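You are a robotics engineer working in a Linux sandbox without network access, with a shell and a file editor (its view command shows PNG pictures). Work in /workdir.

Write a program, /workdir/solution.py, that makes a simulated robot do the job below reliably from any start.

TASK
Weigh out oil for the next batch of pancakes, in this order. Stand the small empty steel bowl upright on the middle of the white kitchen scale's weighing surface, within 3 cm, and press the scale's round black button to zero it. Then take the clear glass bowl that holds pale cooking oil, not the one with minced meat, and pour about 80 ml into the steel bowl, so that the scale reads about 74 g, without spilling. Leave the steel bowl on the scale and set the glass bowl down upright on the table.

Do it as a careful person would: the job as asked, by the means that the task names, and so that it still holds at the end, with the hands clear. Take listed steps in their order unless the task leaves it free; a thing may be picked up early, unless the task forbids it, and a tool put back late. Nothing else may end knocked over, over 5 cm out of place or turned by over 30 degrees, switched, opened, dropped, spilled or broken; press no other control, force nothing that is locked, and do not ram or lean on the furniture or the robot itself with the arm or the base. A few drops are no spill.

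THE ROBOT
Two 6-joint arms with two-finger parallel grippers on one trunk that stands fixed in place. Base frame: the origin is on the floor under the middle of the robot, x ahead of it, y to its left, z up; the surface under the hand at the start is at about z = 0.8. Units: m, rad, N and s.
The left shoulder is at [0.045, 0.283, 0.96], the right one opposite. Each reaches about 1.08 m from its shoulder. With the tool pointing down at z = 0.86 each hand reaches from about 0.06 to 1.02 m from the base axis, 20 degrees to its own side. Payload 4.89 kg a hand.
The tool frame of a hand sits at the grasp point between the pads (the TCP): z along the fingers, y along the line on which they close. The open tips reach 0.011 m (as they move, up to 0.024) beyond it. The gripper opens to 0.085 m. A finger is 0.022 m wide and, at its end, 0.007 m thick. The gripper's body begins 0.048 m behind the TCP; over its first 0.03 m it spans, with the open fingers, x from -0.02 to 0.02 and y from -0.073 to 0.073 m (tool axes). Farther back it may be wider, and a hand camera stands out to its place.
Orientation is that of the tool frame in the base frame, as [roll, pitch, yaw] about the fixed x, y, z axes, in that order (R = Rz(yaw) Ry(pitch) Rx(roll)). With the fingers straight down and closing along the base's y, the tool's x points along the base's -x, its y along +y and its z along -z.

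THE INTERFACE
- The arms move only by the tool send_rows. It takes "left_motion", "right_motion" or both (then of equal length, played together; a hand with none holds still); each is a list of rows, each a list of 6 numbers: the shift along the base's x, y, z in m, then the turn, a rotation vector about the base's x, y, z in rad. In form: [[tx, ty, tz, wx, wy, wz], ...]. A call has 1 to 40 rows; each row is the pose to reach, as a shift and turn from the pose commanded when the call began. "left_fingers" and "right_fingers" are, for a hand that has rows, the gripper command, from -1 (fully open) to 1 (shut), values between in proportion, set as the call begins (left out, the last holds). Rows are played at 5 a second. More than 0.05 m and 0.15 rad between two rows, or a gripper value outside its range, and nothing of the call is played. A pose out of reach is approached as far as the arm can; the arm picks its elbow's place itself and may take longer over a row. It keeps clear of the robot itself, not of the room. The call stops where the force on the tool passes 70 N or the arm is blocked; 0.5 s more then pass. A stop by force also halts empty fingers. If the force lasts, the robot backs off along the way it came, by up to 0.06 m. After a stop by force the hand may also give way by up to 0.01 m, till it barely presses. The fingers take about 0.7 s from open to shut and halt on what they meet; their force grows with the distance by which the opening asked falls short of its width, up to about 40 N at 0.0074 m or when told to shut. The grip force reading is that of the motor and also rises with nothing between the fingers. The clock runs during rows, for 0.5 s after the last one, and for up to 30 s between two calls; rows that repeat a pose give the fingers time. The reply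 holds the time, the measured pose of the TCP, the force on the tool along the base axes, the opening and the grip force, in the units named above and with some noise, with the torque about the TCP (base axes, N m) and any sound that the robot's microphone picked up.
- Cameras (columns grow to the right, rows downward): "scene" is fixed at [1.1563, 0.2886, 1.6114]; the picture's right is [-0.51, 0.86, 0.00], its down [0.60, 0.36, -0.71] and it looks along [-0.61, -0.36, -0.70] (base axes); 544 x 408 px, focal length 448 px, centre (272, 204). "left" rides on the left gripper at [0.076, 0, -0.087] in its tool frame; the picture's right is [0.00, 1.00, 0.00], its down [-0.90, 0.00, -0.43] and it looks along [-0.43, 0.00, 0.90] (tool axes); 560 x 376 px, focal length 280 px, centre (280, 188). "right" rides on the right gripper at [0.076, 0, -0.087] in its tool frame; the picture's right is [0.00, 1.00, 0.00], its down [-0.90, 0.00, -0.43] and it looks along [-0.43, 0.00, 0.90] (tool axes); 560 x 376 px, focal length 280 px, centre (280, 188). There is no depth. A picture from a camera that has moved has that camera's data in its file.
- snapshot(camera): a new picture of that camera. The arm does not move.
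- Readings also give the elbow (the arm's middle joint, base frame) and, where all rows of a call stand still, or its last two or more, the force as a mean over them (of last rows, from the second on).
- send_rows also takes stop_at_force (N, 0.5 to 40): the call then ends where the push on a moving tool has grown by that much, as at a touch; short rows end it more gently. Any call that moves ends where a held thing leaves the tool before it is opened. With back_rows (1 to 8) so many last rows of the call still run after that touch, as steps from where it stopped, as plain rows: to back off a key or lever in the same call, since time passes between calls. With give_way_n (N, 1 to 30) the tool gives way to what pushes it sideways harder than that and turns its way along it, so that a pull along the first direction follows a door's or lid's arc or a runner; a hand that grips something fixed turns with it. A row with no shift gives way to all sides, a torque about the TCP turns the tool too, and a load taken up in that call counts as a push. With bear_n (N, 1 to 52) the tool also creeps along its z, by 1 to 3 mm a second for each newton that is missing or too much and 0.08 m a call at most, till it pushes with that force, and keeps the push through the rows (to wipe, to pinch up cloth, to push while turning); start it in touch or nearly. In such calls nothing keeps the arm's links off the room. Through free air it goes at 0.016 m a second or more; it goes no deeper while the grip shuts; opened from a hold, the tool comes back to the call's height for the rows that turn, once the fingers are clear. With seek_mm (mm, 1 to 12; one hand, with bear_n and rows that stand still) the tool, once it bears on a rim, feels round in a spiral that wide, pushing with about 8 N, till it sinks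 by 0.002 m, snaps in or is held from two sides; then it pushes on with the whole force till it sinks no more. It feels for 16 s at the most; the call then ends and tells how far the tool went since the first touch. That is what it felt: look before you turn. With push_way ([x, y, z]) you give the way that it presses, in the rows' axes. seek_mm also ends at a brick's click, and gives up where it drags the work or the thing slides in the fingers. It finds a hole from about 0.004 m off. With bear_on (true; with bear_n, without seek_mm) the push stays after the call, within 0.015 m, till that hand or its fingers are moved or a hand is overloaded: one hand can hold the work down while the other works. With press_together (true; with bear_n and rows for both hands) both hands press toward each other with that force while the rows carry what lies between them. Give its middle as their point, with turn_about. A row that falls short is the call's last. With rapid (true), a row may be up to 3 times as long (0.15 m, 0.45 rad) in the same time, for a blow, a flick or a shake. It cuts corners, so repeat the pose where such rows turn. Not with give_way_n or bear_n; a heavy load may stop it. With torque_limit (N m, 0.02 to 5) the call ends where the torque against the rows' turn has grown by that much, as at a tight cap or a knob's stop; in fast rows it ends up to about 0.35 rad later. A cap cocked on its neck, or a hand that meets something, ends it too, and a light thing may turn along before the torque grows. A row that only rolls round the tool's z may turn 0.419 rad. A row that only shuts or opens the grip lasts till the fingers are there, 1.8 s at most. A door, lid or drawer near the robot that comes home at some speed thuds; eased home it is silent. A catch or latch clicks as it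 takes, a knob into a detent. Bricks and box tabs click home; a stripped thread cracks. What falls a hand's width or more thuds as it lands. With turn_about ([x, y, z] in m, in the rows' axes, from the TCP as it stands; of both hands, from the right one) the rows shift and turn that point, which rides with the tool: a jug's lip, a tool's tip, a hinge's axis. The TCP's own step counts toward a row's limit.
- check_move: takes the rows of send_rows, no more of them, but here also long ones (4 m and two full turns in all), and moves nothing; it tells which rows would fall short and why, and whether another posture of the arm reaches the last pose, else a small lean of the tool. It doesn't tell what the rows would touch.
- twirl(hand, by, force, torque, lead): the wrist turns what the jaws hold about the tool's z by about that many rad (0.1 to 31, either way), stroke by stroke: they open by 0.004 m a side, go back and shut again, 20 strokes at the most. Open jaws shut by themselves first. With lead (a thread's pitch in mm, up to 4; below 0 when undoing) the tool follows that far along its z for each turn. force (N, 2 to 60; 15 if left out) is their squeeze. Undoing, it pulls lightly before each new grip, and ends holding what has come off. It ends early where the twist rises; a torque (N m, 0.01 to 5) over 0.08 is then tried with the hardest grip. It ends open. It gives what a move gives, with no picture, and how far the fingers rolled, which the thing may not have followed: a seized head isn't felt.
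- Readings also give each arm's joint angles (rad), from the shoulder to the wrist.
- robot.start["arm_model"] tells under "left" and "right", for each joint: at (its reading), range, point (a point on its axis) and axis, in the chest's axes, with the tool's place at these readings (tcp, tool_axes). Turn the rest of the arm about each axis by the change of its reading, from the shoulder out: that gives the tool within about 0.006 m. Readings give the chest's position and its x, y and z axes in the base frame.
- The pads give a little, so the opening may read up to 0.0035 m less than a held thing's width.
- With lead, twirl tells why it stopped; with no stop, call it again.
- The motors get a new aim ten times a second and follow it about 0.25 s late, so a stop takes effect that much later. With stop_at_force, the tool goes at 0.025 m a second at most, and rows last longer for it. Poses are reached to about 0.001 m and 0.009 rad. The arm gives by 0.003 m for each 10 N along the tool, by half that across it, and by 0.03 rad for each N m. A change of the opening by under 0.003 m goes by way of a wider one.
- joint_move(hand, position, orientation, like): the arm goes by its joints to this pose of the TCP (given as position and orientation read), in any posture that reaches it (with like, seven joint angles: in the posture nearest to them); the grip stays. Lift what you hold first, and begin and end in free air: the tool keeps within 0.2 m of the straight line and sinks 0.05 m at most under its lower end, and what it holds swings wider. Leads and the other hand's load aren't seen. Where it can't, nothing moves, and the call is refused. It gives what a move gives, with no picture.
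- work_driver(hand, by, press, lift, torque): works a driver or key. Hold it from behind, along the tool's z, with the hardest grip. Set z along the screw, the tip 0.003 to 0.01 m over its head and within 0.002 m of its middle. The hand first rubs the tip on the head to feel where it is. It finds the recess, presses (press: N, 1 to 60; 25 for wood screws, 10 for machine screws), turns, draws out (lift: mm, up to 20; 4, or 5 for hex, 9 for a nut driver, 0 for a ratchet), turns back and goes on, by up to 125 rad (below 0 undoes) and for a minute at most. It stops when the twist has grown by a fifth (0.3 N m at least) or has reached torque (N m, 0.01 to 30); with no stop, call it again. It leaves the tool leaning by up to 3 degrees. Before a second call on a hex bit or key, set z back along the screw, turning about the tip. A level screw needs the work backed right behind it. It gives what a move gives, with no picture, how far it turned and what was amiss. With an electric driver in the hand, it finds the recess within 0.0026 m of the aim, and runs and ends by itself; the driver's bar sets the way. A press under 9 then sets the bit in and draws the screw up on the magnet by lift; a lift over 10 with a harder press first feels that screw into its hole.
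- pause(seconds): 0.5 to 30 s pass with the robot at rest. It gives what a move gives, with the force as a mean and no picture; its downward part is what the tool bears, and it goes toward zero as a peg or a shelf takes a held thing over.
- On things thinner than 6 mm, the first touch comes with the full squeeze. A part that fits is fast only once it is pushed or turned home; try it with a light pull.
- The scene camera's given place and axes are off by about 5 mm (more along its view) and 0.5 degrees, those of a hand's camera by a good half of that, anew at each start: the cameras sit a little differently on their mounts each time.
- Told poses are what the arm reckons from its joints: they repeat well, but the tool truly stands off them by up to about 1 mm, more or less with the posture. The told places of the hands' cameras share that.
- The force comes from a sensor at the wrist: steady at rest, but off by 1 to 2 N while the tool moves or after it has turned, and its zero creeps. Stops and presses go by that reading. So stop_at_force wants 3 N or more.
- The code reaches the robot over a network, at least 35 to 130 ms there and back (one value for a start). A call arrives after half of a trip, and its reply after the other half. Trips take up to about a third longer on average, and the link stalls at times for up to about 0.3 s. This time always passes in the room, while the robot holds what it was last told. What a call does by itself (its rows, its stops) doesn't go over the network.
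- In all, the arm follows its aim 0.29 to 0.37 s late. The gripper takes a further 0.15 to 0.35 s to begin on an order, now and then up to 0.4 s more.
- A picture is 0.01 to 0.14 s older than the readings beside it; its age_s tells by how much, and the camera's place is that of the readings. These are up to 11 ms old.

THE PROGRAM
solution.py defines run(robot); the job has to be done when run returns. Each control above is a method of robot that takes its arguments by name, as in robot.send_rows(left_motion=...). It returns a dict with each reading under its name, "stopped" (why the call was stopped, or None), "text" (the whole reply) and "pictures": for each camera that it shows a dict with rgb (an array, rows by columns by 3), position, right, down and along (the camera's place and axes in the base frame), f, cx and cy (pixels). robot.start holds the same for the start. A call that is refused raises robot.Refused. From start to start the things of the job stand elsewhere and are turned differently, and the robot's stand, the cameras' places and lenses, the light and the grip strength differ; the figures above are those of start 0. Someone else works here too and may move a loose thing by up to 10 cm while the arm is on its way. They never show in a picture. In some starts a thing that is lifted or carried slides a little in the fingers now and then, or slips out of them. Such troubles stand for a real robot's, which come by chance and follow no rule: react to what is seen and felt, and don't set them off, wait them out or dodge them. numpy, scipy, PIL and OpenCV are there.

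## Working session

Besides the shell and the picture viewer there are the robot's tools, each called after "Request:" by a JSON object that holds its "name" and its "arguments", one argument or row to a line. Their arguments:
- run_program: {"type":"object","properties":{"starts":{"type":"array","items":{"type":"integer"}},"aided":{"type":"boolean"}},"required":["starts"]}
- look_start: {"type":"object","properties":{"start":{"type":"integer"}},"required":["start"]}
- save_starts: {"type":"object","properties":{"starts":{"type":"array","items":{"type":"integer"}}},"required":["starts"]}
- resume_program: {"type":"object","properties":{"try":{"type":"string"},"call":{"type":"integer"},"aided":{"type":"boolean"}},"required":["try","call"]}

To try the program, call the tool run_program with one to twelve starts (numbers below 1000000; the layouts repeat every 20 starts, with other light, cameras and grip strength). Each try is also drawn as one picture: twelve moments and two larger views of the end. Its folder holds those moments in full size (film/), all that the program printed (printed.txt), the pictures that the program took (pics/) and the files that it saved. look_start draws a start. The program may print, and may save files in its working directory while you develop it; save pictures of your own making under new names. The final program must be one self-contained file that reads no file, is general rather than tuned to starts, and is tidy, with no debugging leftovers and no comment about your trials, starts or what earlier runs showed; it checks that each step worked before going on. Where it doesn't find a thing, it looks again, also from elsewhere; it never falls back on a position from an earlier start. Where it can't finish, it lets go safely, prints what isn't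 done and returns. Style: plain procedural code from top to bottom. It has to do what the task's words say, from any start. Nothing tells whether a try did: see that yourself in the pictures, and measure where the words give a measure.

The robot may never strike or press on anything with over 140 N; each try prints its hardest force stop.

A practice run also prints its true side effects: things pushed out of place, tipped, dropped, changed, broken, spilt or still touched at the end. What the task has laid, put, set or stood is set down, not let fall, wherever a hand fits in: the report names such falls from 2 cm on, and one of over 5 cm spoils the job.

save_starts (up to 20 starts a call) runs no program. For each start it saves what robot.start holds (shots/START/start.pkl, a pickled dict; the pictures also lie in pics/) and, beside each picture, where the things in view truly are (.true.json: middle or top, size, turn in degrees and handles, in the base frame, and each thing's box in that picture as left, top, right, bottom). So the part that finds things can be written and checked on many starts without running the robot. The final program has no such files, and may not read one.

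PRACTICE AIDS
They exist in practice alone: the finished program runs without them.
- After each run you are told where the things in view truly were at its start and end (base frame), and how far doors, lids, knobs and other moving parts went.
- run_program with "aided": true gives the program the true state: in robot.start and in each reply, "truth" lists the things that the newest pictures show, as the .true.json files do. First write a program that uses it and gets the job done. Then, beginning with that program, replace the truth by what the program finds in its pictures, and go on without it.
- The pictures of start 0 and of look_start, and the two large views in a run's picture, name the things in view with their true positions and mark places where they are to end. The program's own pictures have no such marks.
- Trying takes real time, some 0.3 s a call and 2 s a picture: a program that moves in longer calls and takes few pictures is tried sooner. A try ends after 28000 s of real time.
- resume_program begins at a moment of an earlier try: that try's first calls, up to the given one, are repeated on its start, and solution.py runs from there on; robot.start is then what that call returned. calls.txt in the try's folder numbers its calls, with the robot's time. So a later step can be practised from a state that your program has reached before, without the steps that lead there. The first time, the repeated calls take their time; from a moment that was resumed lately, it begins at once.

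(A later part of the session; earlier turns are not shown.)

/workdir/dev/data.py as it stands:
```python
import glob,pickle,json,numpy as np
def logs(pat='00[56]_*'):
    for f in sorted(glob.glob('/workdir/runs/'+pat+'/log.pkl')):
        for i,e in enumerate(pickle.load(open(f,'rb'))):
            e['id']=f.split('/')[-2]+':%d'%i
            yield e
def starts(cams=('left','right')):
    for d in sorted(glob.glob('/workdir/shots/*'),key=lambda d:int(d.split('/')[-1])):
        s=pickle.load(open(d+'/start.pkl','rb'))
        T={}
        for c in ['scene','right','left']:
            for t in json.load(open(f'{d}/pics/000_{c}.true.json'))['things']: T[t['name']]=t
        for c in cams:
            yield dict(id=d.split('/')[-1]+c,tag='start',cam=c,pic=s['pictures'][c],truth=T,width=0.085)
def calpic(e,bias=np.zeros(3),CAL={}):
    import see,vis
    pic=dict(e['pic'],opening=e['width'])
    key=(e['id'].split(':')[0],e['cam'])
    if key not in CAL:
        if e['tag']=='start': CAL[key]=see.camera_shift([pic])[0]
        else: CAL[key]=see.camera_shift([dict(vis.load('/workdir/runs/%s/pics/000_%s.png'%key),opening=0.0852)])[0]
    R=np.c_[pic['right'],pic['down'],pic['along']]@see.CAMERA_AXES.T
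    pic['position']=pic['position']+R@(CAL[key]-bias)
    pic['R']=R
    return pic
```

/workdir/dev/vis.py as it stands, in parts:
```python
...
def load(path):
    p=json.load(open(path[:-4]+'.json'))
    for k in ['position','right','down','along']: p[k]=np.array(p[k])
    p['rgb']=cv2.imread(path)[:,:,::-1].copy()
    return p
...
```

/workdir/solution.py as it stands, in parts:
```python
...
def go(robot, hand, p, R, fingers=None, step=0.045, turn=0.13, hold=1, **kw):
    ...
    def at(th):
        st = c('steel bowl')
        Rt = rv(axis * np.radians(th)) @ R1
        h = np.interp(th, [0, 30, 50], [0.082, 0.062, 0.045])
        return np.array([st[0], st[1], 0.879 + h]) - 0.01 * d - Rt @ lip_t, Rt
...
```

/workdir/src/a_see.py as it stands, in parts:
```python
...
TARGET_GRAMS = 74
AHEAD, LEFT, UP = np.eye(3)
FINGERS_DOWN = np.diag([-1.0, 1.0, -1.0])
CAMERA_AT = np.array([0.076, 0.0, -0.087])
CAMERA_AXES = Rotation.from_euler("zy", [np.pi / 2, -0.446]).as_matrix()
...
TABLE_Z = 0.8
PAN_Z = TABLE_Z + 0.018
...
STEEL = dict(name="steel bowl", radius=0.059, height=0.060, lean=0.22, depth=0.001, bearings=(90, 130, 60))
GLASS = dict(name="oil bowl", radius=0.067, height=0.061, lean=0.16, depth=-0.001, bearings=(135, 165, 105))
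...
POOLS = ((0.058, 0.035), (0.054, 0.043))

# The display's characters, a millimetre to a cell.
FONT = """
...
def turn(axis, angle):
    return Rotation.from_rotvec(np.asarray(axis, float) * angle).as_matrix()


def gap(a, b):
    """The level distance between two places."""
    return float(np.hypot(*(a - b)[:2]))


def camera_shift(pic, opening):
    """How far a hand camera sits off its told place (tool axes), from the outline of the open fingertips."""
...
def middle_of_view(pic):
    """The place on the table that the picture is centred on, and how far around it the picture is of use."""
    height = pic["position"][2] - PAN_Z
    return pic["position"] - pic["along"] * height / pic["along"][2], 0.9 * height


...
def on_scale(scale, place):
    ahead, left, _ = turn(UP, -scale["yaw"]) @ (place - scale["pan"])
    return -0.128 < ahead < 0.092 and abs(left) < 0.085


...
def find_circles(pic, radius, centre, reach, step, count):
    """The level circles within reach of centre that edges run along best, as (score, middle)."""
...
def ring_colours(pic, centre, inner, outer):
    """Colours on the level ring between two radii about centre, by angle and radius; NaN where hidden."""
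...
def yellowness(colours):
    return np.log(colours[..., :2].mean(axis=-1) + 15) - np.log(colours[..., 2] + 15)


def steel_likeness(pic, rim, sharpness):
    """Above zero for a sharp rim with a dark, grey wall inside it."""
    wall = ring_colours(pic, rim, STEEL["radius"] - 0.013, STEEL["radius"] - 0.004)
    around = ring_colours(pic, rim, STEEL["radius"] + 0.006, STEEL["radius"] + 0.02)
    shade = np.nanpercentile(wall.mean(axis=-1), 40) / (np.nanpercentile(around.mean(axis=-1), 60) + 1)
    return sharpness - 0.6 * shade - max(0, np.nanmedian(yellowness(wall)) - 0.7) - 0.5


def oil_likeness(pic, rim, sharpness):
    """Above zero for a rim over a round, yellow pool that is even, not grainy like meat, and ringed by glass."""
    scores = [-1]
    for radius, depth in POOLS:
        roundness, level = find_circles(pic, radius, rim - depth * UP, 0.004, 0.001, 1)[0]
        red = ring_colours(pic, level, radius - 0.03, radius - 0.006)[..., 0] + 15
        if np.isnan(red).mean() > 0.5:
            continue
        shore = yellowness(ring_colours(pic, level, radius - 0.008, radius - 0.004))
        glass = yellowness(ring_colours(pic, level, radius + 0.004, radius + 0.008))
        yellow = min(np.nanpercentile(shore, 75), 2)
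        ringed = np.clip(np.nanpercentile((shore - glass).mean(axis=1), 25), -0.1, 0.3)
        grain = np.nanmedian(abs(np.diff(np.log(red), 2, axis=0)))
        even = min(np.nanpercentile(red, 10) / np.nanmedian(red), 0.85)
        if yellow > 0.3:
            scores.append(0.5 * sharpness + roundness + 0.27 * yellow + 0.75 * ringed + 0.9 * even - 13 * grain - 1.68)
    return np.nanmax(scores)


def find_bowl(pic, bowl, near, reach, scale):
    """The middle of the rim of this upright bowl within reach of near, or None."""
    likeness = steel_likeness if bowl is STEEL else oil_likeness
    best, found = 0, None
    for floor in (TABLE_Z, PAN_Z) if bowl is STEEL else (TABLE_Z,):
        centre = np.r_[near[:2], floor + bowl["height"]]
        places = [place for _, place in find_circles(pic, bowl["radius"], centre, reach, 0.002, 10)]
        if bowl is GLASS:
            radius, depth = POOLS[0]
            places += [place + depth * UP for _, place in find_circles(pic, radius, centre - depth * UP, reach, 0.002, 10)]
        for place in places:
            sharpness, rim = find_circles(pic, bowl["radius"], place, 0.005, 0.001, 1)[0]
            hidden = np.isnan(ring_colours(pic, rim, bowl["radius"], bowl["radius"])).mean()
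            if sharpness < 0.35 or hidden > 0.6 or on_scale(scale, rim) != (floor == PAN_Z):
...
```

View /workdir/out/m.png

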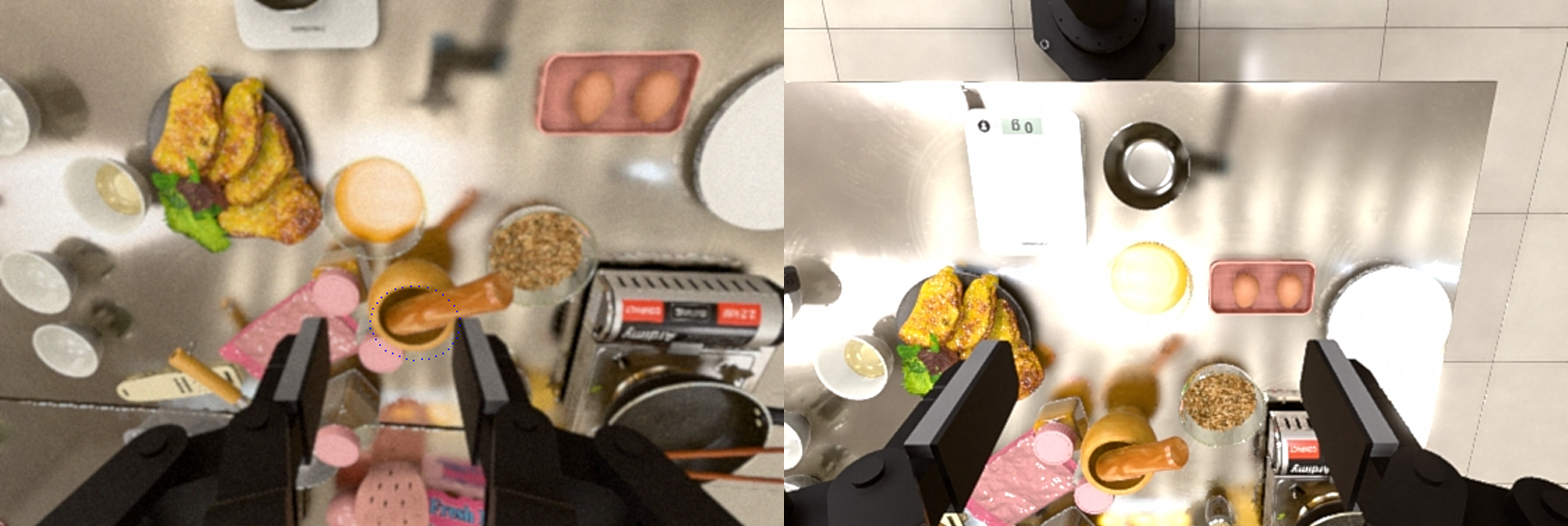

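```bash
cd /workdir; cat > dev/t_feat3.py <<'E'
import sys,warnings,pickle,collections; sys.path.insert(0,'src')
warnings.simplefilter('ignore')
from a_see import *
from scipy.optimize import minimize
np.set_printoptions(precision=3,suppress=True,linewidth=200)
C=pickle.load(open('out/cand.pkl','rb'))
def feats(pic,rim,radius,depth):
    roundness, level = find_circles(pic, radius, rim - depth * UP, 0.004, 0.001, 1)[0]
    red = ring_colours(pic, level, radius - 0.04, radius - 0.006)[..., 0] + 15
    if np.isnan(red).mean()>0.5: return None
    shore = yellowness(ring_colours(pic, level, radius - 0.008, radius - 0.004))
    glass = yellowness(ring_colours(pic, level, radius + 0.004, radius + 0.008))
    yellow = min(np.nanpercentile(shore, 75), 2)
    if not yellow>0.3: return None
    ringed = np.clip(np.nanpercentile((shore - glass).mean(axis=1), 25), -0.1, 0.3)
    grain = np.nanmedian(abs(np.diff(np.log(red), 2, axis=0)))
    even = np.nanpercentile(red, 10) / np.nanpercentile(red,80)
    return [roundness,yellow,ringed,grain,even,np.nanmedian(red)/(np.median(pic['rgb'][:200,:,0])+15)]
G=collections.defaultdict(list)
for c in C:
    for score,rim in c['rims']:
        d=np.linalg.norm(rim-c['t']); q=rim[:2]-c['pan'][:2]
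        far=bool(np.linalg.norm(rim-c['pic']['position'])>0.42)
        k='TRUE' if d<0.007 else 'nearmiss' if d<0.04 else 'pork' if np.linalg.norm(q-[.351,.302])<0.04 else 'mortar' if np.linalg.norm(q-[.411,.133])<0.07 else 'other'
        if k=='nearmiss': continue
        for pool in POOLS[:1] if k=='TRUE' else POOLS:
            f=feats(c['pic'],rim,*pool)
            if f: G[k,far].append([score]+f)
for k in sorted(G):
    v=np.array(G[k]); print(k,len(v)); print(np.nanpercentile(v,[0,5,50,95,100],axis=0)[:,4:].T)
def F(v):
    v=np.nan_to_num(np.array(v)); return np.c_[v[:,:5],np.minimum(v[:,5],0.8),np.minimum(v[:,6],1.1),np.ones(len(v))]
P=np.vstack([F(v) for k,v in G.items() if k[0]=='TRUE']);N=np.vstack([F(v) for k,v in G.items() if k[0]!='TRUE'])
sd=np.vstack([P,N]).std(0); sd[-1]=0
w=minimize(lambda w:3*np.logaddexp(0,-P@w).sum()+np.logaddexp(0,N@w).sum()+0.3*((w*sd)**2).sum(),np.zeros(8)).x
for w in (w/w[1],np.array([.4,1,.27,.75,-13,1.6,0,-2.05])):
    print(w)
    for k in sorted(G):
        s=np.sort(F(G[k])@w); print('  ',k,s[:5] if k[0]=='TRUE' else s[-5:],np.median(s).round(2))
E
python dev/t_feat3.py; python - <<'E'
import sys; sys.path.insert(0,'/workdir/dev')
from data import *
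T={}
for e in starts(['left']):
    pan=np.array(e['truth']['kitchen scale pan']['top'][:2])
    for n,t in e['truth'].items():
        if 'foot_top_z' in t and t['foot_top_z'][1]>0.9: T[n]=((np.array(t['centre'][:2])-pan).round(2),t['foot_top_z'])
print(T)
E
```

```text
('TRUE', False) 195
[[0.002 0.002 0.012 0.028 0.033]
 [0.725 0.731 0.78  0.91  0.94 ]
 [1.027 1.043 1.117 1.381 1.411]]
('TRUE', True) 232
[[0.001 0.002 0.006 0.014 0.017]
 [0.63  0.696 0.856 0.964 0.997]
 [0.716 0.767 1.037 1.361 1.412]]
('mortar', True) 72
[[0.004 0.006 0.009 0.014 0.015]
 [0.425 0.447 0.502 0.661 0.754]
 [0.818 0.837 0.917 0.982 1.038]]
('other', False) 1674
[[0.002 0.007 0.016 0.041 0.152]
 [0.175 0.218 0.282 0.609 0.781]
 [0.288 0.623 0.945 1.179 1.445]]
('other', True) 1160
[[0.004 0.008 0.018 0.045 0.077]
 [0.102 0.275 0.555 0.733 0.896]
 [0.145 0.301 0.771 1.045 1.335]]
('pork', True) 212
[[0.012 0.016 0.042 0.067 0.079]
 [0.663 0.697 0.78  0.834 0.856]
 [0.692 0.73  0.82  0.854 0.882]]
[  0.762   1.      0.346   1.084 -16.295   1.587   1.135  -3.393]
   ('TRUE', False) [0.43  0.512 0.522 0.549 0.551] 0.99
   ('TRUE', True) [0.035 0.052 0.124 0.146 0.151] 0.82
   ('mortar', True) [-0.21  -0.154 -0.015  0.041  0.195] -0.61
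   ('other', False) [-0.384 -0.381 -0.337 -0.335 -0.312] -1.24
   ('other', True) [-0.147 -0.11  -0.054 -0.042  0.016] -1.18
   ('pork', True) [-0.14  -0.114 -0.094 -0.082 -0.08 ] -0.85
[  0.4    1.     0.27   0.75 -13.     1.6    0.    -2.05]
   ('TRUE', False) [0.288 0.325 0.34  0.349 0.351] 0.68
   ('TRUE', True) [-0.087  0.013  0.076  0.133  0.174] 0.64
   ('mortar', True) [-0.176 -0.036  0.03   0.059  0.261] -0.51
   ('other', False) [-0.296 -0.294 -0.285 -0.285 -0.247] -1.08
   ('other', True) [-0.039 -0.035 -0.03  -0.007  0.014] -0.88
   ('pork', True) [0.012 0.02  0.022 0.068 0.088] -0.53
{'wooden pestle': (array([0.38, 0.17]), [0.86, 1.008])}
```

```bash
cd /workdir; python - <<'E'
s=open('src/a_see.py').read()
a=s.index('def steel_likeness')
s=s[:a]+'''def steel_likeness(pic, rim, sharpness):
    """Above zero for a sharp rim with a dark, grey wall inside it."""
    wall = ring_colours(pic, rim, STEEL["radius"] - 0.013, STEEL["radius"] - 0.004)
    around = ring_colours(pic, rim, STEEL["radius"] + 0.006, STEEL["radius"] + 0.02)
    shade = np.nanpercentile(wall.mean(axis=-1), 40) / (np.nanpercentile(around.mean(axis=-1), 60) + 1)
    tint = max(0, np.nanmedian(yellowness(wall)) - 0.7)
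    return 2 * sharpness - 1.2 * shade - 2 * tint - 1


def oil_likeness(pic, rim, sharpness):
    """Above zero for a rim over a round, yellow pool that is smooth, unlike meat, and ringed by clear glass."""
    daylight = np.median(pic["rgb"][:int(pic["cy"]), :, 0]) + 15
    scores = [-1]
    for radius, depth in POOLS:
        roundness, level = find_circles(pic, radius, rim - depth * UP, 0.004, 0.001, 1)[0]
        red = ring_colours(pic, level, radius - 0.04, radius - 0.006)[..., 0] + 15
        shore = yellowness(ring_colours(pic, level, radius - 0.008, radius - 0.004))
        glass = yellowness(ring_colours(pic, level, radius + 0.004, radius + 0.008))
        yellow = min(np.nanpercentile(shore, 75), 2)
        ringed = np.clip(np.nanpercentile((shore - glass).mean(axis=1), 25), -0.1, 0.3)
        grain = np.nanmedian(abs(np.diff(np.log(red), 2, axis=0)))
        even = min(np.nanpercentile(red, 10) / np.nanpercentile(red, 80), 0.8)
        bright = min(np.nanmedian(red) / daylight, 1.1)
        if yellow > 0.3 and np.isnan(red).mean() < 0.5:
            scores.append(0.75 * sharpness + roundness + 0.35 * yellow + 1.1 * ringed
                          - 16 * grain + 1.6 * even + 1.1 * bright - 3.35)
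    return np.nanmax(scores)


def find_bowl(pic, bowl, near, reach, scale):
    """How like this bowl the likeliest upright one within reach of near is, and its rim's middle, or None."""
    likeness = steel_likeness if bowl is STEEL else oil_likeness
    best, found = 0, None
    for floor in (TABLE_Z, PAN_Z) if bowl is STEEL else (TABLE_Z,):
        centre = np.r_[near[:2], floor + bowl["height"]]
        circles = [(bowl["radius"], 0)] + ([POOLS[0]] if bowl is GLASS else [])
        places = [place + depth * UP for radius, depth in circles
                  for _, place in find_circles(pic, radius, centre - depth * UP, reach, 0.002, 10)]
        for place in places:
            sharpness, rim = find_circles(pic, bowl["radius"], place, 0.005, 0.001, 1)[0]
            hidden = np.isnan(ring_colours(pic, rim, bowl["radius"], bowl["radius"])).mean()
            if sharpness < 0.25 or hidden > 0.6 or on_scale(scale, rim) != (floor == PAN_Z):
                continue
            with warnings.catch_warnings():
                warnings.simplefilter("ignore", RuntimeWarning)
                score = likeness(pic, rim, sharpness)
            if score > best:
                best, found = score, rim
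    return best, found
'''
s=s.replace('''# The display's characters''','''CLEAR_FIND = 0.25

# Where the left camera looks over the table: its place, and the point that it looks at.
OVERVIEWS = (((0.45, 0.22, 1.43), (0.47, 0.22, 0.83)), ((0.62, 0.20, 1.28), (0.74, 0.16, 0.83)),
             ((0.55, 0.36, 1.28), (0.70, 0.18, 0.83)), ((0.42, 0.42, 1.30), (0.48, 0.44, 0.83)),
             ((0.50, 0.06, 1.32), (0.60, 0.04, 0.83)))
# Where a hand's camera watches the scale from, as offsets from the middle of the pan.
RIGHT_WATCHES = ((-0.10, -0.15, 0.26), (-0.17, -0.13, 0.25), (-0.06, -0.19, 0.30))
RIGHT_CLEAR, LEFT_WATCH = (-0.14, -0.23, 0.36), (-0.06, 0.17, 0.31)

WIDE_OPEN, ROUND_RIM, SHUT = 0.085, 0.04, 0.0
TIPS_BEYOND_TCP = 0.0233
HOVER = 0.18
CENTRED = 0.015

# The display's characters''')
open('src/a_see.py','w').write(s)
E
cat > src/b_act.py <<'E'


# Moving and looking

def pose(rig, hand):
    state = rig["state"]
    return np.array(state[hand + "_position"]), Rotation.from_euler("xyz", state[hand + "_orientation"]).as_matrix()


def move(rig, hand, place, axes, opening=None, stride=0.045, rest=2, touch=None, start=None):
    """Move straight to a pose, stride metres a row, and stay for rest rows. Tells whether it got there.

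    With touch, the move ends at a push of that force. start is the pose last commanded, for steps
    that are finer than the measured pose can tell.
    """
    here, facing = start or pose(rig, hand)
    way = np.r_[place - here, Rotation.from_matrix(axes @ facing.T).as_rotvec()]
    length = max(np.linalg.norm(way[:3]), np.linalg.norm(way[3:]) / 3)
    count = int(np.clip(np.ceil(length / stride), 1, 40 - rest))
    call = {hand + "_motion": [(way * min(row / count, 1)).tolist() for row in range(1, count + rest + 1)]}
    if opening is not None:
        call[hand + "_fingers"] = 1 - 2 * opening / WIDE_OPEN
    if touch:
        call["stop_at_force"] = touch
    rig["state"] = rig["robot"].send_rows(**call)
    return not rig["state"]["stopped"] and np.linalg.norm(pose(rig, hand)[0] - place) < 0.01


def set_fingers(rig, hand, opening):
    move(rig, hand, *pose(rig, hand), opening=opening, rest=6)


def holding(rig):
    return rig["state"]["left_gripper_width"] > 0.0012


def aim(rig, hand, eye, target):
    """Put a hand's camera at eye, with target in the part of its picture that the open fingers leave free."""
    along = np.subtract(target, eye) / np.linalg.norm(np.subtract(target, eye))
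    down = np.cross(along, LEFT) / np.linalg.norm(np.cross(along, LEFT))
    axes = np.c_[np.cross(down, along), down, along] @ turn(AHEAD, -0.25) @ CAMERA_AXES.T
    place = eye - axes @ CAMERA_AT
    if np.linalg.norm(place - pose(rig, hand)[0]) > 0.005:
        move(rig, hand, place, axes, opening=WIDE_OPEN, rest=5)


def aim_at_scale(rig, hand, offset):
    scale = rig["scale"]
    aim(rig, hand, scale["pan"] + offset, (scale["pan"] + scale["panel"]) / 2 + 0.02 * UP)


def picture(rig, hand):
    pic = dict(rig["robot"].snapshot(camera=hand)["pictures"][hand], opening=rig["state"][hand + "_gripper_width"])
    for key in ("position", "right", "down", "along"):
        pic[key] = np.array(pic[key], float)
    pic["position"] += pose(rig, hand)[1] @ rig["camera_shift"][hand]
    return pic


def look_at_scale(rig, hand):
    """From where the hand is: the rim of the steel bowl on or by the scale and the grams shown, each or None."""
    pic = picture(rig, hand)
    scale = find_scale(pic, rig["scale"])
    rig["scale"] = scale or rig["scale"]
    _, rim = find_bowl(pic, STEEL, rig["scale"]["pan"], 0.12, rig["scale"])
    return rim, read_display(pic, scale) if scale else None


def centred(rig, rim):
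    return rim is not None and gap(rim, rig["scale"]["pan"]) < CENTRED


def check_scale(rig):
    """Whether the steel bowl stands on the middle of the pan, and the grams shown or None."""
    for _ in rig["watches"]:
        aim_at_scale(rig, "right", rig["watches"][0])
        rim, grams = look_at_scale(rig, "right")
        if rim is not None and (grams is not None or not centred(rig, rim)):
            break
        rig["watches"] = rig["watches"][1:] + rig["watches"][:1]
    return centred(rig, rim), grams


def search_scale(rig):
    for eye, target in OVERVIEWS:
        aim(rig, "left", eye, target)
        scale = find_scale(picture(rig, "left"))
        if scale:
            return scale
    raise RuntimeError("the scale was not found")


def search_bowl(rig, bowl, first_view):
    """Look over the table from one place after another till the bowl shows clearly. Gives its rim's middle."""
    best, found = 0, None
    for view in range(first_view, first_view + len(OVERVIEWS)):
        aim(rig, "left", *OVERVIEWS[view % len(OVERVIEWS)])
        pic = picture(rig, "left")
        score, rim = find_bowl(pic, bowl, *middle_of_view(pic), rig["scale"])
        if score > best:
            best, found = score, rim
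        if best > CLEAR_FIND:
            break
    if found is None:
        raise RuntimeError(f"the {bowl['name']} was not found standing upright")
    return found


# Handling a bowl

def rim_pose(bowl, rim, bearing):
    """The pose that pinches the bowl's wall on the side that bearing points to."""
    side = turn(UP, bearing) @ AHEAD
    axes = turn(UP, bearing - np.pi / 2) @ turn(AHEAD, -bowl["lean"]) @ FINGERS_DOWN
    return rim + bowl["radius"] * side - bowl["depth"] * UP, axes


def hover_over(rig, bowl, rim, bearing):
    """Follow the bowl from above till it is seen where it was expected. Gives its rim's middle, or None."""
    for _ in range(3):
        place, axes = rim_pose(bowl, rim, bearing)
        move(rig, "left", place + HOVER * UP, axes, opening=ROUND_RIM, rest=4)
        score, seen = find_bowl(picture(rig, "left"), bowl, rim, 0.13, rig["scale"])
        if score < CLEAR_FIND:
            break
        if gap(seen, rim) < 0.02:
            return seen
        rim = seen
    return None


def withdraw(rig):
    """Open the left hand, draw it back along its fingers and raise it."""
    if abs(rig["state"]["left_gripper_width"] - ROUND_RIM) > 0.005:
        set_fingers(rig, "left", ROUND_RIM)
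    rig["grasp"] = None
    place, axes = pose(rig, "left")
    move(rig, "left", place - 0.05 * axes[:, 2], axes, stride=0.025, rest=0)
    move(rig, "left", np.r_[place[:2], max(place[2] + 0.05, TABLE_Z + 0.06 + HOVER)], axes)


def pinch(rig, bowl, rim, bearing):
    """Go down round the rim, checking that the bowl stays put, grip it and lift it a little. Tells whether it is held."""
    place, axes = rim_pose(bowl, rim, bearing)
    for back, touch in ((0.05, None), (0, 5)):
        if not move(rig, "left", place - back * axes[:, 2], axes, stride=0.03, touch=touch):
            return False
        _, seen = find_bowl(picture(rig, "left"), bowl, rim, 0.12, rig["scale"])
        if seen is not None and gap(seen, rim) > 0.008:
            return False
    set_fingers(rig, "left", SHUT)
    if not holding(rig) or rig["state"]["left_gripper_width"] > 0.012:
        return False
    rig["grasp"] = dict(rim=rim, place=place, axes=axes, bearing=bearing)
    move(rig, "left", place + 0.012 * UP, axes, stride=0.005)
    return holding(rig)


def pick_up(rig, bowl, rim=None):
    """Find the bowl, or start from where its rim was just seen, and take it in the left hand."""
    first_view = 0 if bowl is STEEL else 1
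    for attempt in range(8):
        bearing = np.radians(bowl["bearings"][attempt // 2 % len(bowl["bearings"])])
        if rim is None:
            rim = search_bowl(rig, bowl, first_view + attempt)
        rim = hover_over(rig, bowl, rim, bearing)
        if rim is None:
            continue
        if pinch(rig, bowl, rim, bearing):
            return rig["grasp"]
        print(f"The {bowl['name']} is not in the hand; trying again.")
        withdraw(rig)
    raise RuntimeError(f"the {bowl['name']} could not be picked up")


def carry(rig, poses, stride):
    """Carry what is held through poses. Tells whether it got there, still in the hand."""
    return all(move(rig, "left", place, axes, stride=stride, rest=1) and holding(rig) for place, axes in poses)


def set_down(rig, place, axes):
    """Lower what is held till it stands, which is near place unless it slid in the fingers, and let go."""
    for _ in range(3):
        if not holding(rig):
            break
        touched = not move(rig, "left", place - 0.008 * UP, axes, rest=1, touch=4)
        force = rig["state"]["left_ft_force"][2]
        if not touched or pose(rig, "left")[0][2] < place[2] + 0.012:
            break
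    withdraw(rig)


def put_back(rig):
    """Level what is held and set it down where it was taken from."""
    grasp = rig["grasp"]
    if grasp and holding(rig):
        place, axes = grasp["place"], grasp["axes"]
        height = max(pose(rig, "left")[0][2], place[2] + 0.025)
        carry(rig, [(np.r_[place[:2], height], axes), (place + 0.025 * UP, axes)], 0.015)
        set_down(rig, place, axes)
    elif grasp:
        withdraw(rig)


# The steps of the job

def stand_on_scale(rig):
    """Bring the steel bowl to the middle of the pan."""
    aim_at_scale(rig, "right", RIGHT_CLEAR)
    rim = None
    for _ in range(5):
        grasp = pick_up(rig, STEEL, rim)
        rig["scale"] = find_scale(picture(rig, "right"), rig["scale"]) or rig["scale"]
        axes, to_hand = grasp["axes"], grasp["place"] - grasp["rim"]
        goal = rig["scale"]["pan"] + STEEL["height"] * UP
        lifted = np.r_[grasp["rim"][:2], goal[2] + 0.018]
        # The way leads along the front of the table, clear of the things at its back.
        corner = np.r_[min(lifted[0], goal[0]), lifted[1:]]
        if carry(rig, [(point + to_hand, axes) for point in (lifted, corner, goal + 0.018 * UP)], 0.02):
            scale = find_scale(picture(rig, "right"), rig["scale"]) or rig["scale"]
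            if gap(scale["pan"], goal) > 0.005:
                goal = scale["pan"] + STEEL["height"] * UP
                carry(rig, [(goal + 0.018 * UP + to_hand, axes)], 0.02)
            rig["scale"] = scale
            set_down(rig, goal + to_hand, axes)
        else:
            print("The steel bowl did not get to the scale; taking it again.")
            put_back(rig)
        aim_at_scale(rig, "left", LEFT_WATCH)
        rim, _ = look_at_scale(rig, "left")
        if centred(rig, rim):
            return
    raise RuntimeError("the steel bowl would not stay on the middle of the scale")


def press_zero(rig):
    """Press the button, coming in low from the side while the left camera checks that the way is free."""
    aim_at_scale(rig, "left", LEFT_WATCH)
    button = rig["scale"]["button"]
    away = (button - rig["scale"]["pan"]) * [1, 1, 0] / gap(button, rig["scale"]["pan"])
    axes = turn(UP, np.arctan2(-away[1], -away[0])) @ FINGERS_DOWN
    touching = button + TIPS_BEYOND_TCP * UP
    pressed = False
    for out, up, touch in ((0.07, 0.11, None), (0.07, 0.012, None), (0.035, 0.012, 4), (0, 0.012, 4)):
        arrived = move(rig, "right", touching + out * away + up * UP, axes, opening=SHUT, stride=0.03, touch=touch)
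        rim, _ = look_at_scale(rig, "left")
        if not arrived or not centred(rig, rim) or gap(rig["scale"]["button"], button) > 0.008:
            break
    else:
        move(rig, "right", touching - 0.008 * UP, axes, rest=0, touch=5)
        pressed = "click" in rig["state"]["text"] or bool(rig["state"]["stopped"])
    place, axes = pose(rig, "right")
    move(rig, "right", np.r_[place[:2], touching[2] + 0.12], axes, stride=0.03, rest=0)
    return pressed


def pouring_pose(grasp, steel_rim, tilt):
    """The pose that holds the glass bowl's lip over the steel bowl, tilted to the right by so many degrees."""
    lip = grasp["axes"].T @ (grasp["rim"] - grasp["place"]) * 2.03
    axes = turn(AHEAD, np.radians(tilt)) @ turn(UP, np.pi / 2 - grasp["bearing"]) @ grasp["axes"]
    height = np.interp(tilt, (0, 30, 50), (0.082, 0.062, 0.045))
    return steel_rim + 0.01 * LEFT + height * UP - axes @ lip, axes


def settled_reading(rig):
    """The grams shown once the oil has stopped running, or None where the steel bowl or the display is amiss."""
    last = None
    for _ in range(6):
        in_place, grams = check_scale(rig)
        if not in_place or grams is None:
            return None
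        if grams == last or grams == 0 or grams > TARGET_GRAMS:
            break
        last = grams
        rig["state"] = rig["robot"].pause(seconds=1.0)
    return grams


def pour(rig):
    """Take the glass bowl, tilt it in ever smaller steps till the scale shows the target, and put it back."""
    grasp = pick_up(rig, GLASS)
    steel_rim = rig["scale"]["pan"] + STEEL["height"] * UP
    lifted = grasp["place"] + 0.1 * UP, grasp["axes"]
    tilt = 0
    if carry(rig, [lifted, pouring_pose(grasp, steel_rim, 0)], 0.015):
        while holding(rig) and tilt < 60:
            grams = settled_reading(rig)
            if grams is None or grams >= TARGET_GRAMS - 1 or gap(rig["scale"]["pan"], steel_rim) > 0.01:
                break
            step = 26 if tilt == 0 else np.clip(0.08 * (TARGET_GRAMS - grams), 0.2, 2.5)
            start, tilt = pouring_pose(grasp, steel_rim, tilt), tilt + step
            move(rig, "left", *pouring_pose(grasp, steel_rim, tilt), stride=0.01, rest=6, start=start)
        carry(rig, [pouring_pose(grasp, steel_rim, back) for back in (30, 15, 0) if back < tilt], 0.02)
    put_back(rig)
    if hover_over(rig, GLASS, grasp["rim"], grasp["bearing"]) is None:
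        search_bowl(rig, GLASS, 1)


def weigh_out(rig, undone):
    """Do the first step that does not hold yet, over and over, till all of them hold."""
    rig["scale"] = search_scale(rig)
    stand_on_scale(rig)
    zeroed = poured = False
    for _ in range(12):
        in_place, grams = check_scale(rig)
        if not in_place:
            stand_on_scale(rig)
            zeroed = poured
        elif not poured and not (zeroed and grams == 0):
            zeroed = press_zero(rig)
        elif grams is None:
            raise RuntimeError("the display could not be read")
        elif grams < TARGET_GRAMS - 3:
            pour(rig)
            poured = check_scale(rig)[1] != 0
        else:
            return grams
    raise RuntimeError("too many tries")


def run(robot):
    start = robot.start
    rig = dict(robot=robot, state=start, scale=None, grasp=None, watches=RIGHT_WATCHES, camera_shift={
        hand: camera_shift(start["pictures"][hand], start[hand + "_gripper_width"]) for hand in ("left", "right")})
    try:
        print("Done:", weigh_out(rig, None))
    except (RuntimeError, robot.Refused) as reason:
        put_back(rig)
        print("Not done:", reason)
    if rig["scale"]:
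        aim_at_scale(rig, "right", RIGHT_CLEAR)
E
cat > src/z_debug.py <<'E'


# ---- development wrappers
import pickle as _pickle, time as _time
_LOG = []
_TXT = []
_print = print
def print(*a):
    _TXT.append(' '.join(str(x) for x in a))
def _r(v):
    return None if v is None else np.round(v, 3).tolist()
_picture, _find_bowl, _move, _read, _find_scale, _run = picture, find_bowl, move, read_display, find_scale, run
import inspect as _inspect
def _who():
    return '>'.join(f.function for f in _inspect.stack()[2:5][::-1] if not f.function.startswith(('_', '<', 'run', 'weigh')))
def picture(rig, hand):
    pic = _picture(rig, hand)
    _LOG.append(dict(tag='%d %s' % (len(_LOG), _who()), cam=hand, pic=pic, pose=pose(rig, hand), held=rig['grasp']))
    print('PIC', _LOG[-1]['tag'], hand, 't', rig['state']['time'])
    return pic
def find_bowl(pic, bowl, near, reach, scale):
    r = _find_bowl(pic, bowl, near, reach, scale)
    print('     ', bowl['name'], _r(r[0]), _r(r[1]))
    return r
def find_scale(pic, last=None):
    r = _find_scale(pic, last)
    print('      scale', r and (_r(r['pan']), _r(r['yaw'])))
    return r
def read_display(pic, scale):
    r = _read(pic, scale)
    print('      grams', r)
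    return r
def move(rig, hand, place, axes, **k):
    r = _move(rig, hand, place, axes, **k)
    s = rig['state']
    print('  mv', _who(), hand, _r(place), r, 'at', s[hand + '_position'], s[hand + '_orientation'], 'F', s[hand + '_ft_force'], 'T', s[hand + '_torque'], 'w', s[hand + '_gripper_width'], s['stopped'] or '', [l for l in s['text'].split('\n') if 'heard' in l] or '')
    return r
def run(robot):
    try:
        _run(robot)
    finally:
        _pickle.dump(_LOG, open('log.pkl', 'wb'))
        open('trace.txt', 'w').write('\n'.join(_TXT) + '\n')
        _print('\n'.join(t for t in _TXT if not t.startswith((' ', 'PIC'))))
E
cat > mk.sh <<'E'
#!/bin/bash
cd /workdir
if [ "$1" = final ]; then cat src/a_see.py src/b_act.py > solution.py; else cat src/a_see.py src/b_act.py src/z_debug.py > solution.py; fi
python -c "import ast;ast.parse(open('solution.py').read())" && wc -l solution.py
E
chmod +x mk.sh; ./mk.sh
```

```text
685 solution.py
```

Request:
{"name": "run_program", "arguments": {
  "starts": [3,6]
}}

```text
start 3: the program ran to its end; ended at 201 s after 133 calls; force stops 0; side effects: none; picture: runs/008_start3/film.png
truly, at the start (base frame, m): steel bowl middle [0.41, 0.29, 0.83], turned -174.0 degrees; kitchen scale pan top [0.508, 0.05, 0.818], turned -90.0 degrees; kitchen scale tare button middle [0.404, -0.005, 0.819], slid to -0.0 (shut 0.0, open 0.002); oil bowl middle [0.789, 0.129, 0.831], turned -90.0 degrees; front steel table top [0.794, -0.25, 0.8], turned -90.0 degrees; folded pancake middle [0.695, -0.118, 0.827]; folded pancake middle [0.703, -0.06, 0.825]; mint leaf middle [0.743, -0.124, 0.834], turned 167.0 degrees; egg middle [0.658, 0.388, 0.824], turned -103.0 degrees; mint leaf middle [0.755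, -0.158, 0.829], turned -14.0 degrees; herb leaf middle [0.759, -0.162, 0.828], turned -83.0 degrees; kitchen scale middle [0.49, 0.05, 0.809], turned -90.0 degrees; folded pancake middle [0.74, -0.035, 0.824]; speckled plate middle [0.737, -0.08, 0.813], turned -90.0 degrees; perilla leaf middle [0.782, -0.136, 0.828], turned -17.0 degrees; herb leaf middle [0.782, -0.163, 0.829], turned -49.0 degrees
truly, at the end (base frame, m): steel bowl middle [0.506, 0.051, 0.848], turned -175.0 degrees; kitchen scale pan top [0.508, 0.05, 0.818], turned -90.0 degrees; kitchen scale tare button middle [0.404, -0.005, 0.819], slid to -0.0 (shut 0.0, open 0.002); oil bowl middle [0.796, 0.132, 0.831], turned -84.0 degrees; wooden pestle middle [0.888, 0.216, 0.934], turned -126.0 degrees; turmeric jar lid middle [0.907, 0.074, 0.876], turned -76.0 degrees; wooden mortar middle [0.919, 0.183, 0.855], turned -90.0 degrees; turmeric jar middle [0.907, 0.074, 0.841], turned -76.0 degrees; folded pancake middle [0.804, -0.023, 0.827]; folded pancake middle [0.74, -0.035, 0.824]; pork bowl middle [0.859, 0.352, 0.828], turned -90.0 degrees; salt jar lid middle [1.009, 0.135, 0.876], turned -48.0 degrees; egg middle [0.658, 0.388, 0.824], turned -103.0 degrees; folded pancake middle [0.703, -0.06, 0.825]; salt jar middle [1.009, 0.135, 0.841], turned -48.0 degrees; speckled plate middle [0.737, -0.08, 0.813], turned -90.0 degrees
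truly, parts that move: kitchen scale tare button slides from 0 (shut) to 2 (open) mm: -0 at the start, -0 to 1.5 on the way, -0 at the end
Done: 76

start 6: the program ran to its end; ended at 203 s after 136 calls; force stops 0; side effects: none; picture: runs/008_start6/film.png
truly, at the start (base frame, m): steel bowl middle [0.499, 0.313, 0.83], turned 81.0 degrees; kitchen scale pan top [0.508, -0.05, 0.818], turned -90.0 degrees; kitchen scale tare button middle [0.404, -0.105, 0.819], slid to -0.0 (shut 0.0, open 0.002); oil bowl middle [0.789, 0.029, 0.831], turned -90.0 degrees; front steel table top [0.793, -0.35, 0.8], turned -90.0 degrees; egg middle [0.658, 0.358, 0.824], turned -103.0 degrees; egg middle [0.658, 0.288, 0.824], turned -103.0 degrees; egg tray middle [0.655, 0.315, 0.811], turned -90.0 degrees; folded pancake middle [0.695, -0.218, 0.827]; kitchen scale middle [0.49, -0.05, 0.809], turned -90.0 degrees; folded pancake middle [0.703, -0.16, 0.825]; mint leaf middle [0.743, -0.224, 0.834], turned 167.0 degrees; folded pancake middle [0.74, -0.136, 0.824]; mint leaf middle [0.755, -0.258, 0.829], turned -14.0 degrees; speckled plate middle [0.737, -0.18, 0.813], turned -90.0 degrees; side plate middle [0.715, 0.525, 0.822], turned -88.0 degrees
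truly, at the end (base frame, m): steel bowl middle [0.506, -0.048, 0.848], turned 78.0 degrees; kitchen scale pan top [0.508, -0.05, 0.818], turned -90.0 degrees; kitchen scale tare button middle [0.404, -0.105, 0.819], slid to -0.0 (shut 0.0, open 0.002); oil bowl middle [0.793, 0.029, 0.831], turned -85.0 degrees; wooden pestle middle [0.888, 0.116, 0.934], turned -126.0 degrees; turmeric jar lid middle [0.907, -0.026, 0.876], turned -76.0 degrees; wooden mortar middle [0.919, 0.083, 0.855], turned -90.0 degrees; turmeric jar middle [0.907, -0.026, 0.841], turned -76.0 degrees; folded pancake middle [0.804, -0.123, 0.827]; folded pancake middle [0.74, -0.136, 0.824]; pork bowl middle [0.859, 0.252, 0.828], turned -90.0 degrees; salt jar lid middle [1.009, 0.035, 0.876], turned -48.0 degrees; egg middle [0.658, 0.288, 0.824], turned -103.0 degrees; folded pancake middle [0.703, -0.16, 0.825]; salt jar middle [1.009, 0.035, 0.841], turned -48.0 degrees; speckled plate middle [0.737, -0.18, 0.813], turned -90.0 degrees
truly, parts that move: kitchen scale tare button slides from 0 (shut) to 2 (open) mm: -0 at the start, -0 to 1.7 on the way, -0 at the end
Done: 76
```

```bash
cd /workdir; cut -c1-230 runs/008_start6/trace.txt | grep -v "^      scale" | sed 's/check_scale>look_at_scale//; s/settled_reading//' | head -150
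```

```text
  mv search_scale>aim left [0.511, 0.22, 1.332] True at [0.5106, 0.2201, 1.3321] [-3.14, -0.163, 3.14] F [0.1, 0.5, 0.1] T [-0.06, -0.01, 0.0] w 0.0853  
PIC 0 search_scale left t 3.4
  mv stand_on_scale>aim_at_scale>aim right [0.446, -0.227, 1.111] True at [0.4465, -0.2273, 1.1112] [2.578, 0.085, -3.035] F [-0.4, -0.1, -0.3] T [0.02, -0.06, -0.08] w 0.0853  
PIC 1 stand_on_scale>pick_up>search_bowl left t 7.2
      steel bowl 0.4950000047683716 [0.498, 0.314, 0.86]
  mv stand_on_scale>pick_up>hover_over left [0.498, 0.373, 1.039] True at [0.4988, 0.373, 1.0391] [-2.924, -0.002, -3.138] F [0.2, -0.3, 0.2] T [0.03, 0.02, -0.02] w 0.0403  
PIC 2 stand_on_scale>pick_up>hover_over left t 10.9
      steel bowl 0.6299999952316284 [0.498, 0.313, 0.86]
  mv stand_on_scale>pick_up>pinch left [0.498, 0.383, 0.908] True at [0.4977, 0.3824, 0.908] [-2.924, -0.002, -3.138] F [-0.2, 0.3, 0.2] T [-0.03, -0.02, -0.01] w 0.0403  
PIC 3 stand_on_scale>pick_up>pinch left t 13.4
      steel bowl 0.6110000014305115 [0.499, 0.314, 0.86]
  mv stand_on_scale>pick_up>pinch left [0.498, 0.372, 0.859] True at [0.4984, 0.3718, 0.8589] [-2.916, 0.004, 3.136] F [0.4, 0.0, 0.4] T [0.02, 0.06, 0.0] w 0.0403  
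PIC 4 stand_on_scale>pick_up>pinch left t 16.9
      steel bowl 0.5109999775886536 [0.498, 0.314, 0.86]
  mv pick_up>pinch>set_fingers left [0.498, 0.372, 0.859] True at [0.4984, 0.3719, 0.8589] [-2.918, 0.004, 3.136] F [0.5, -0.1, 0.3] T [0.05, 0.04, 0.0] w 0.0037  
  mv stand_on_scale>pick_up>pinch left [0.498, 0.372, 0.871] True at [0.4984, 0.372, 0.8705] [-2.927, 0.0, -3.138] F [0.2, -0.5, -0.6] T [0.11, 0.03, -0.02] w 0.0037  
PIC 5 stand_on_scale right t 21.9
  mv stand_on_scale>carry left [0.498, 0.372, 0.895] True at [0.4987, 0.3722, 0.8953] [-2.915, -0.002, 3.136] F [-0.2, -0.6, -1.2] T [0.09, -0.03, 0.0] w 0.0037  
  mv stand_on_scale>carry left [0.498, 0.372, 0.895] True at [0.4984, 0.3706, 0.8949] [-2.922, 0.005, -3.138] F [0.3, -0.4, -0.6] T [0.09, 0.03, -0.02] w 0.0037  
  mv stand_on_scale>carry left [0.509, 0.01, 0.895] True at [0.509, 0.0108, 0.8952] [-2.922, -0.002, -3.138] F [0.3, -0.4, -0.5] T [0.09, 0.06, -0.02] w 0.0037  
PIC 6 stand_on_scale right t 29.2
  mv stand_on_scale>set_down left [0.509, 0.01, 0.869] False at [0.5084, 0.01, 0.8768] [-2.922, -0.002, 3.138] F [-0.4, 0.1, 1.0] T [0.03, -0.09, 0.0] w 0.0037 stopped in row 2 (left hand): the force on the tool changed by as much
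  mv set_down>withdraw>set_fingers left [0.508, 0.01, 0.877] True at [0.5084, 0.01, 0.8768] [-2.922, -0.002, 3.137] F [-0.2, -0.1, 0.1] T [0.02, -0.03, 0.0] w 0.04  
  mv stand_on_scale>set_down>withdraw left [0.509, 0.021, 0.926] True at [0.508, 0.0211, 0.9258] [-2.922, -0.002, 3.138] F [0.1, -0.7, -0.6] T [0.09, 0.0, -0.02] w 0.04  
  mv stand_on_scale>set_down>withdraw left [0.508, 0.01, 1.04] True at [0.5088, 0.0098, 1.0398] [-2.924, -0.002, 3.137] F [-0.1, -0.1, -0.5] T [0.0, -0.03, -0.02] w 0.04  
  mv stand_on_scale>aim_at_scale>aim left [0.509, 0.07, 1.043] True at [0.5086, 0.0706, 1.0435] [-2.606, -0.142, 3.042] F [-0.3, -0.5, -0.1] T [0.05, -0.07, -0.03] w 0.0853  
PIC 7 stand_on_scale>look_at_scale left t 39.2
      steel bowl 0.5580000281333923 [0.506, -0.048, 0.878]
      grams 70
  mv check_scale>aim_at_scale>aim right [0.482, -0.152, 1.006] True at [0.4817, -0.1524, 1.0055] [2.599, 0.032, -3.04] F [-1.2, 0.3, -0.4] T [-0.01, -0.15, -0.13] w 0.0853  
PIC 8  right t 42.1
      steel bowl 0.46700000762939453 [0.506, -0.049, 0.878]
      grams 70
  mv press_zero right [0.343, -0.137, 0.954] True at [0.3429, -0.1374, 0.9549] [3.142, -0.002, -2.66] F [-0.6, 0.5, -0.9] T [-0.1, -0.1, 0.06] w 0.0  
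PIC 9 press_zero>look_at_scale left t 45.5
      steel bowl 0.5120000243186951 [0.506, -0.048, 0.878]
      grams 70
  mv press_zero right [0.343, -0.137, 0.856] True at [0.3427, -0.1374, 0.8559] [-3.142, 0.003, -2.651] F [-0.7, 0.2, 0.4] T [-0.04, -0.12, 0.06] w 0.0  
PIC 10 press_zero>look_at_scale left t 48.0
      steel bowl 0.5090000033378601 [0.505, -0.048, 0.878]
      grams 70
  mv press_zero right [0.374, -0.121, 0.856] True at [0.3742, -0.1204, 0.8562] [-3.14, -0.007, -2.66] F [-1.5, 0.3, -0.1] T [-0.07, -0.21, 0.0] w 0.0  
PIC 11 press_zero>look_at_scale left t 51.1
      steel bowl 0.5 [0.505, -0.048, 0.878]
      grams 70
  mv press_zero right [0.405, -0.105, 0.856] True at [0.4043, -0.1044, 0.856] [3.141, 0.002, -2.651] F [1.0, 0.3, 0.0] T [-0.05, 0.13, 0.01] w 0.0  
PIC 12 press_zero>look_at_scale left t 54.2
      steel bowl 0.48100000619888306 [0.505, -0.048, 0.878]
      grams 70
  mv press_zero right [0.405, -0.105, 0.836] False at [0.4052, -0.1046, 0.8428] [3.141, 0.002, -2.651] F [0.0, 0.0, 2.1] T [0.01, 0.04, -0.02] w 0.0 stopped in row 1 (right hand): the force on the tool changed by as much as was as
  mv press_zero right [0.405, -0.105, 0.964] True at [0.405, -0.1044, 0.9638] [3.141, 0.002, -2.651] F [0.2, -0.9, 0.0] T [0.14, 0.03, -0.01] w 0.0  
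  mv check_scale>aim_at_scale>aim right [0.481, -0.149, 1.006] True at [0.4807, -0.1501, 1.0056] [2.604, 0.03, -3.043] F [0.1, -1.3, 0.7] T [0.13, 0.02, -0.11] w 0.0849  
PIC 13  right t 60.8
      steel bowl 0.492000013589859 [0.506, -0.049, 0.878]
      grams 0
  mv pick_up>search_bowl>aim left [0.701, 0.191, 1.198] True at [0.7016, 0.1914, 1.1982] [-3.061, 0.063, 3.128] F [0.3, -0.1, 0.0] T [0.02, 0.02, 0.02] w 0.0853  
PIC 14 pour>pick_up>search_bowl left t 64.5
      oil bowl 1.45 [0.789, 0.029, 0.861]
  mv pour>pick_up>hover_over left [0.742, 0.076, 1.042] True at [0.741, 0.0758, 1.0421] [-2.977, 0.005, -2.356] F [-0.2, -0.3, 1.4] T [0.18, 0.02, -0.08] w 0.04  
PIC 15 pour>pick_up>hover_over left t 68.1
      oil bowl 1.228 [0.79, 0.028, 0.861]
  mv pour>pick_up>pinch left [0.737, 0.081, 0.911] True at [0.7373, 0.0803, 0.9114] [-2.983, -0.005, -2.356] F [0.0, -0.6, 1.2] T [0.21, 0.05, -0.09] w 0.04  
PIC 16 pour>pick_up>pinch left t 71.3
      oil bowl 1.172 [0.789, 0.029, 0.861]
  mv pour>pick_up>pinch left [0.743, 0.075, 0.862] True at [0.7419, 0.0754, 0.8616] [-2.983, 0.004, -2.356] F [0.3, 0.0, 0.4] T [0.0, 0.04, 0.0] w 0.04  
PIC 17 pour>pick_up>pinch left t 75.2
      oil bowl 0.839 [0.789, 0.033, 0.861]
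  mv pick_up>pinch>set_fingers left [0.742, 0.075, 0.862] True at [0.7418, 0.0753, 0.8614] [-2.986, 0.002, -2.358] F [0.2, -0.5, 0.1] T [0.09, 0.14, -0.03] w 0.0047  
  mv pour>pick_up>pinch left [0.743, 0.075, 0.874] True at [0.7429, 0.0752, 0.8745] [-2.983, 0.0, -2.356] F [0.1, 0.3, -4.2] T [0.14, 0.21, -0.02] w 0.0047  
  mv pour>carry left [0.743, 0.075, 0.962] True at [0.7429, 0.0747, 0.9624] [-2.983, 0.0, -2.356] F [0.5, -0.1, -4.1] T [0.18, 0.25, -0.02] w 0.0047  
  mv pour>carry left [0.509, 0.096, 0.962] True at [0.508, 0.0967, 0.9616] [-2.978, 0.002, 3.14] F [0.5, 0.6, -5.5] T [0.05, 0.03, 0.08] w 0.0047  
PIC 18 > right t 87.1
      steel bowl 0.453000009059906 [0.506, -0.049, 0.878]
      grams 0
  mv pour left [0.509, 0.082, 1.004] True at [0.5087, 0.0823, 1.0043] [2.855, 0.0, 3.14] F [0.1, 0.6, -5.2] T [0.1, -0.01, 0.13] w 0.0047  
PIC 19 > right t 92.7
      steel bowl 0.5019999742507935 [0.506, -0.049, 0.878]
      grams 0
  mv pour left [0.509, 0.079, 1.008] True at [0.5083, 0.0787, 1.007] [2.81, 0.0, -3.141] F [0.0, 0.8, -5.2] T [0.09, -0.01, 0.13] w 0.0047  
PIC 20 > right t 95.6
      steel bowl 0.5040000081062317 [0.506, -0.049, 0.878]
      grams 0
  mv pour left [0.509, 0.076, 1.011] True at [0.5087, 0.0764, 1.0102] [2.766, 0.0, 3.14] F [0.3, 1.1, -5.0] T [0.05, 0.02, 0.15] w 0.0047  
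PIC 21 > right t 98.3
      steel bowl 0.5049999952316284 [0.506, -0.049, 0.878]
      grams 0
  mv pour left [0.509, 0.073, 1.014] True at [0.508, 0.0729, 1.0138] [2.723, 0.002, 3.14] F [0.0, 0.8, -5.3] T [0.09, -0.04, 0.14] w 0.0047  
PIC 22 > right t 101.2
      steel bowl 0.4880000054836273 [0.506, -0.049, 0.878]
      grams 0
  mv pour left [0.509, 0.069, 1.016] True at [0.509, 0.0691, 1.0156] [2.679, 0.002, 3.14] F [0.3, 0.9, -4.6] T [0.05, 0.0, 0.16] w 0.0047  
PIC 23 > right t 104.2
      steel bowl 0.460999995470047 [0.506, -0.049, 0.878]
      grams 13
PIC 24 > right t 106.3
      steel bowl 0.5649999976158142 [0.507, -0.049, 0.878]
      grams 18
PIC 25 > right t 108.5
      steel bowl 0.6159999966621399 [0.506, -0.049, 0.878]
      grams 20
PIC 26 > right t 110.8
      steel bowl 0.6240000128746033 [0.506, -0.049, 0.878]
      grams 21
PIC 27 > right t 113.0
      steel bowl 0.621999979019165 [0.506, -0.049, 0.878]
      grams 22
PIC 28 > right t 115.1
      steel bowl 0.5460000038146973 [0.506, -0.049, 0.878]
      grams 20
  mv pour left [0.509, 0.066, 1.019] True at [0.5084, 0.0658, 1.0189] [2.635, 0.0, 3.14] F [-0.2, 0.8, -5.2] T [0.09, -0.05, 0.13] w 0.0047  
PIC 29 > right t 119.5
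      steel bowl 0.6069999933242798 [0.507, -0.049, 0.878]
      grams 34
PIC 30 > right t 121.6
      steel bowl 0.5849999785423279 [0.507, -0.049, 0.878]
      grams 42
PIC 31 > right t 123.9
      steel bowl 0.6069999933242798 [0.507, -0.049, 0.878]
      grams 44
PIC 32 > right t 126.1
      steel bowl 0.6299999952316284 [0.507, -0.049, 0.878]
      grams 46
PIC 33 > right t 128.4
      steel bowl 0.6309999823570251 [0.507, -0.049, 0.878]
      grams 47
PIC 34 > right t 130.7
      steel bowl 0.6340000033378601 [0.507, -0.049, 0.878]
      grams 48
  mv pour left [0.509, 0.062, 1.021] True at [0.5086, 0.0623, 1.0215] [2.599, 0.002, 3.138] F [-0.2, 1.1, -4.9] T [0.06, -0.06, 0.13] w 0.0047  
PIC 35 > right t 135.1
      steel bowl 0.6389999985694885 [0.507, -0.049, 0.878]
      grams 53
PIC 36 > right t 137.3
      steel bowl 0.6299999952316284 [0.507, -0.049, 0.878]
      grams 55
PIC 37 > right t 139.6
      steel bowl 0.6320000290870667 [0.506, -0.049, 0.878]
      grams 57
PIC 38 > right t 141.8
      steel bowl 0.628000020980835 [0.507, -0.049, 0.878]
      grams 58
PIC 39 > right t 143.9
      steel bowl 0.5929999947547913 [0.506, -0.049, 0.878]
      grams 56
PIC 40 > right t 146.0
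      steel bowl 0.5929999947547913 [0.506, -0.049, 0.878]
      grams 56
  mv pour left [0.509, 0.06, 1.022] True at [0.5084, 0.0601, 1.0225] [2.576, -0.002, 3.138] F [-0.1, 1.1, -4.6] T [0.03, -0.04, 0.15] w 0.0047  
PIC 41 > right t 148.7
      steel bowl 0.6179999709129333 [0.506, -0.049, 0.878]
```

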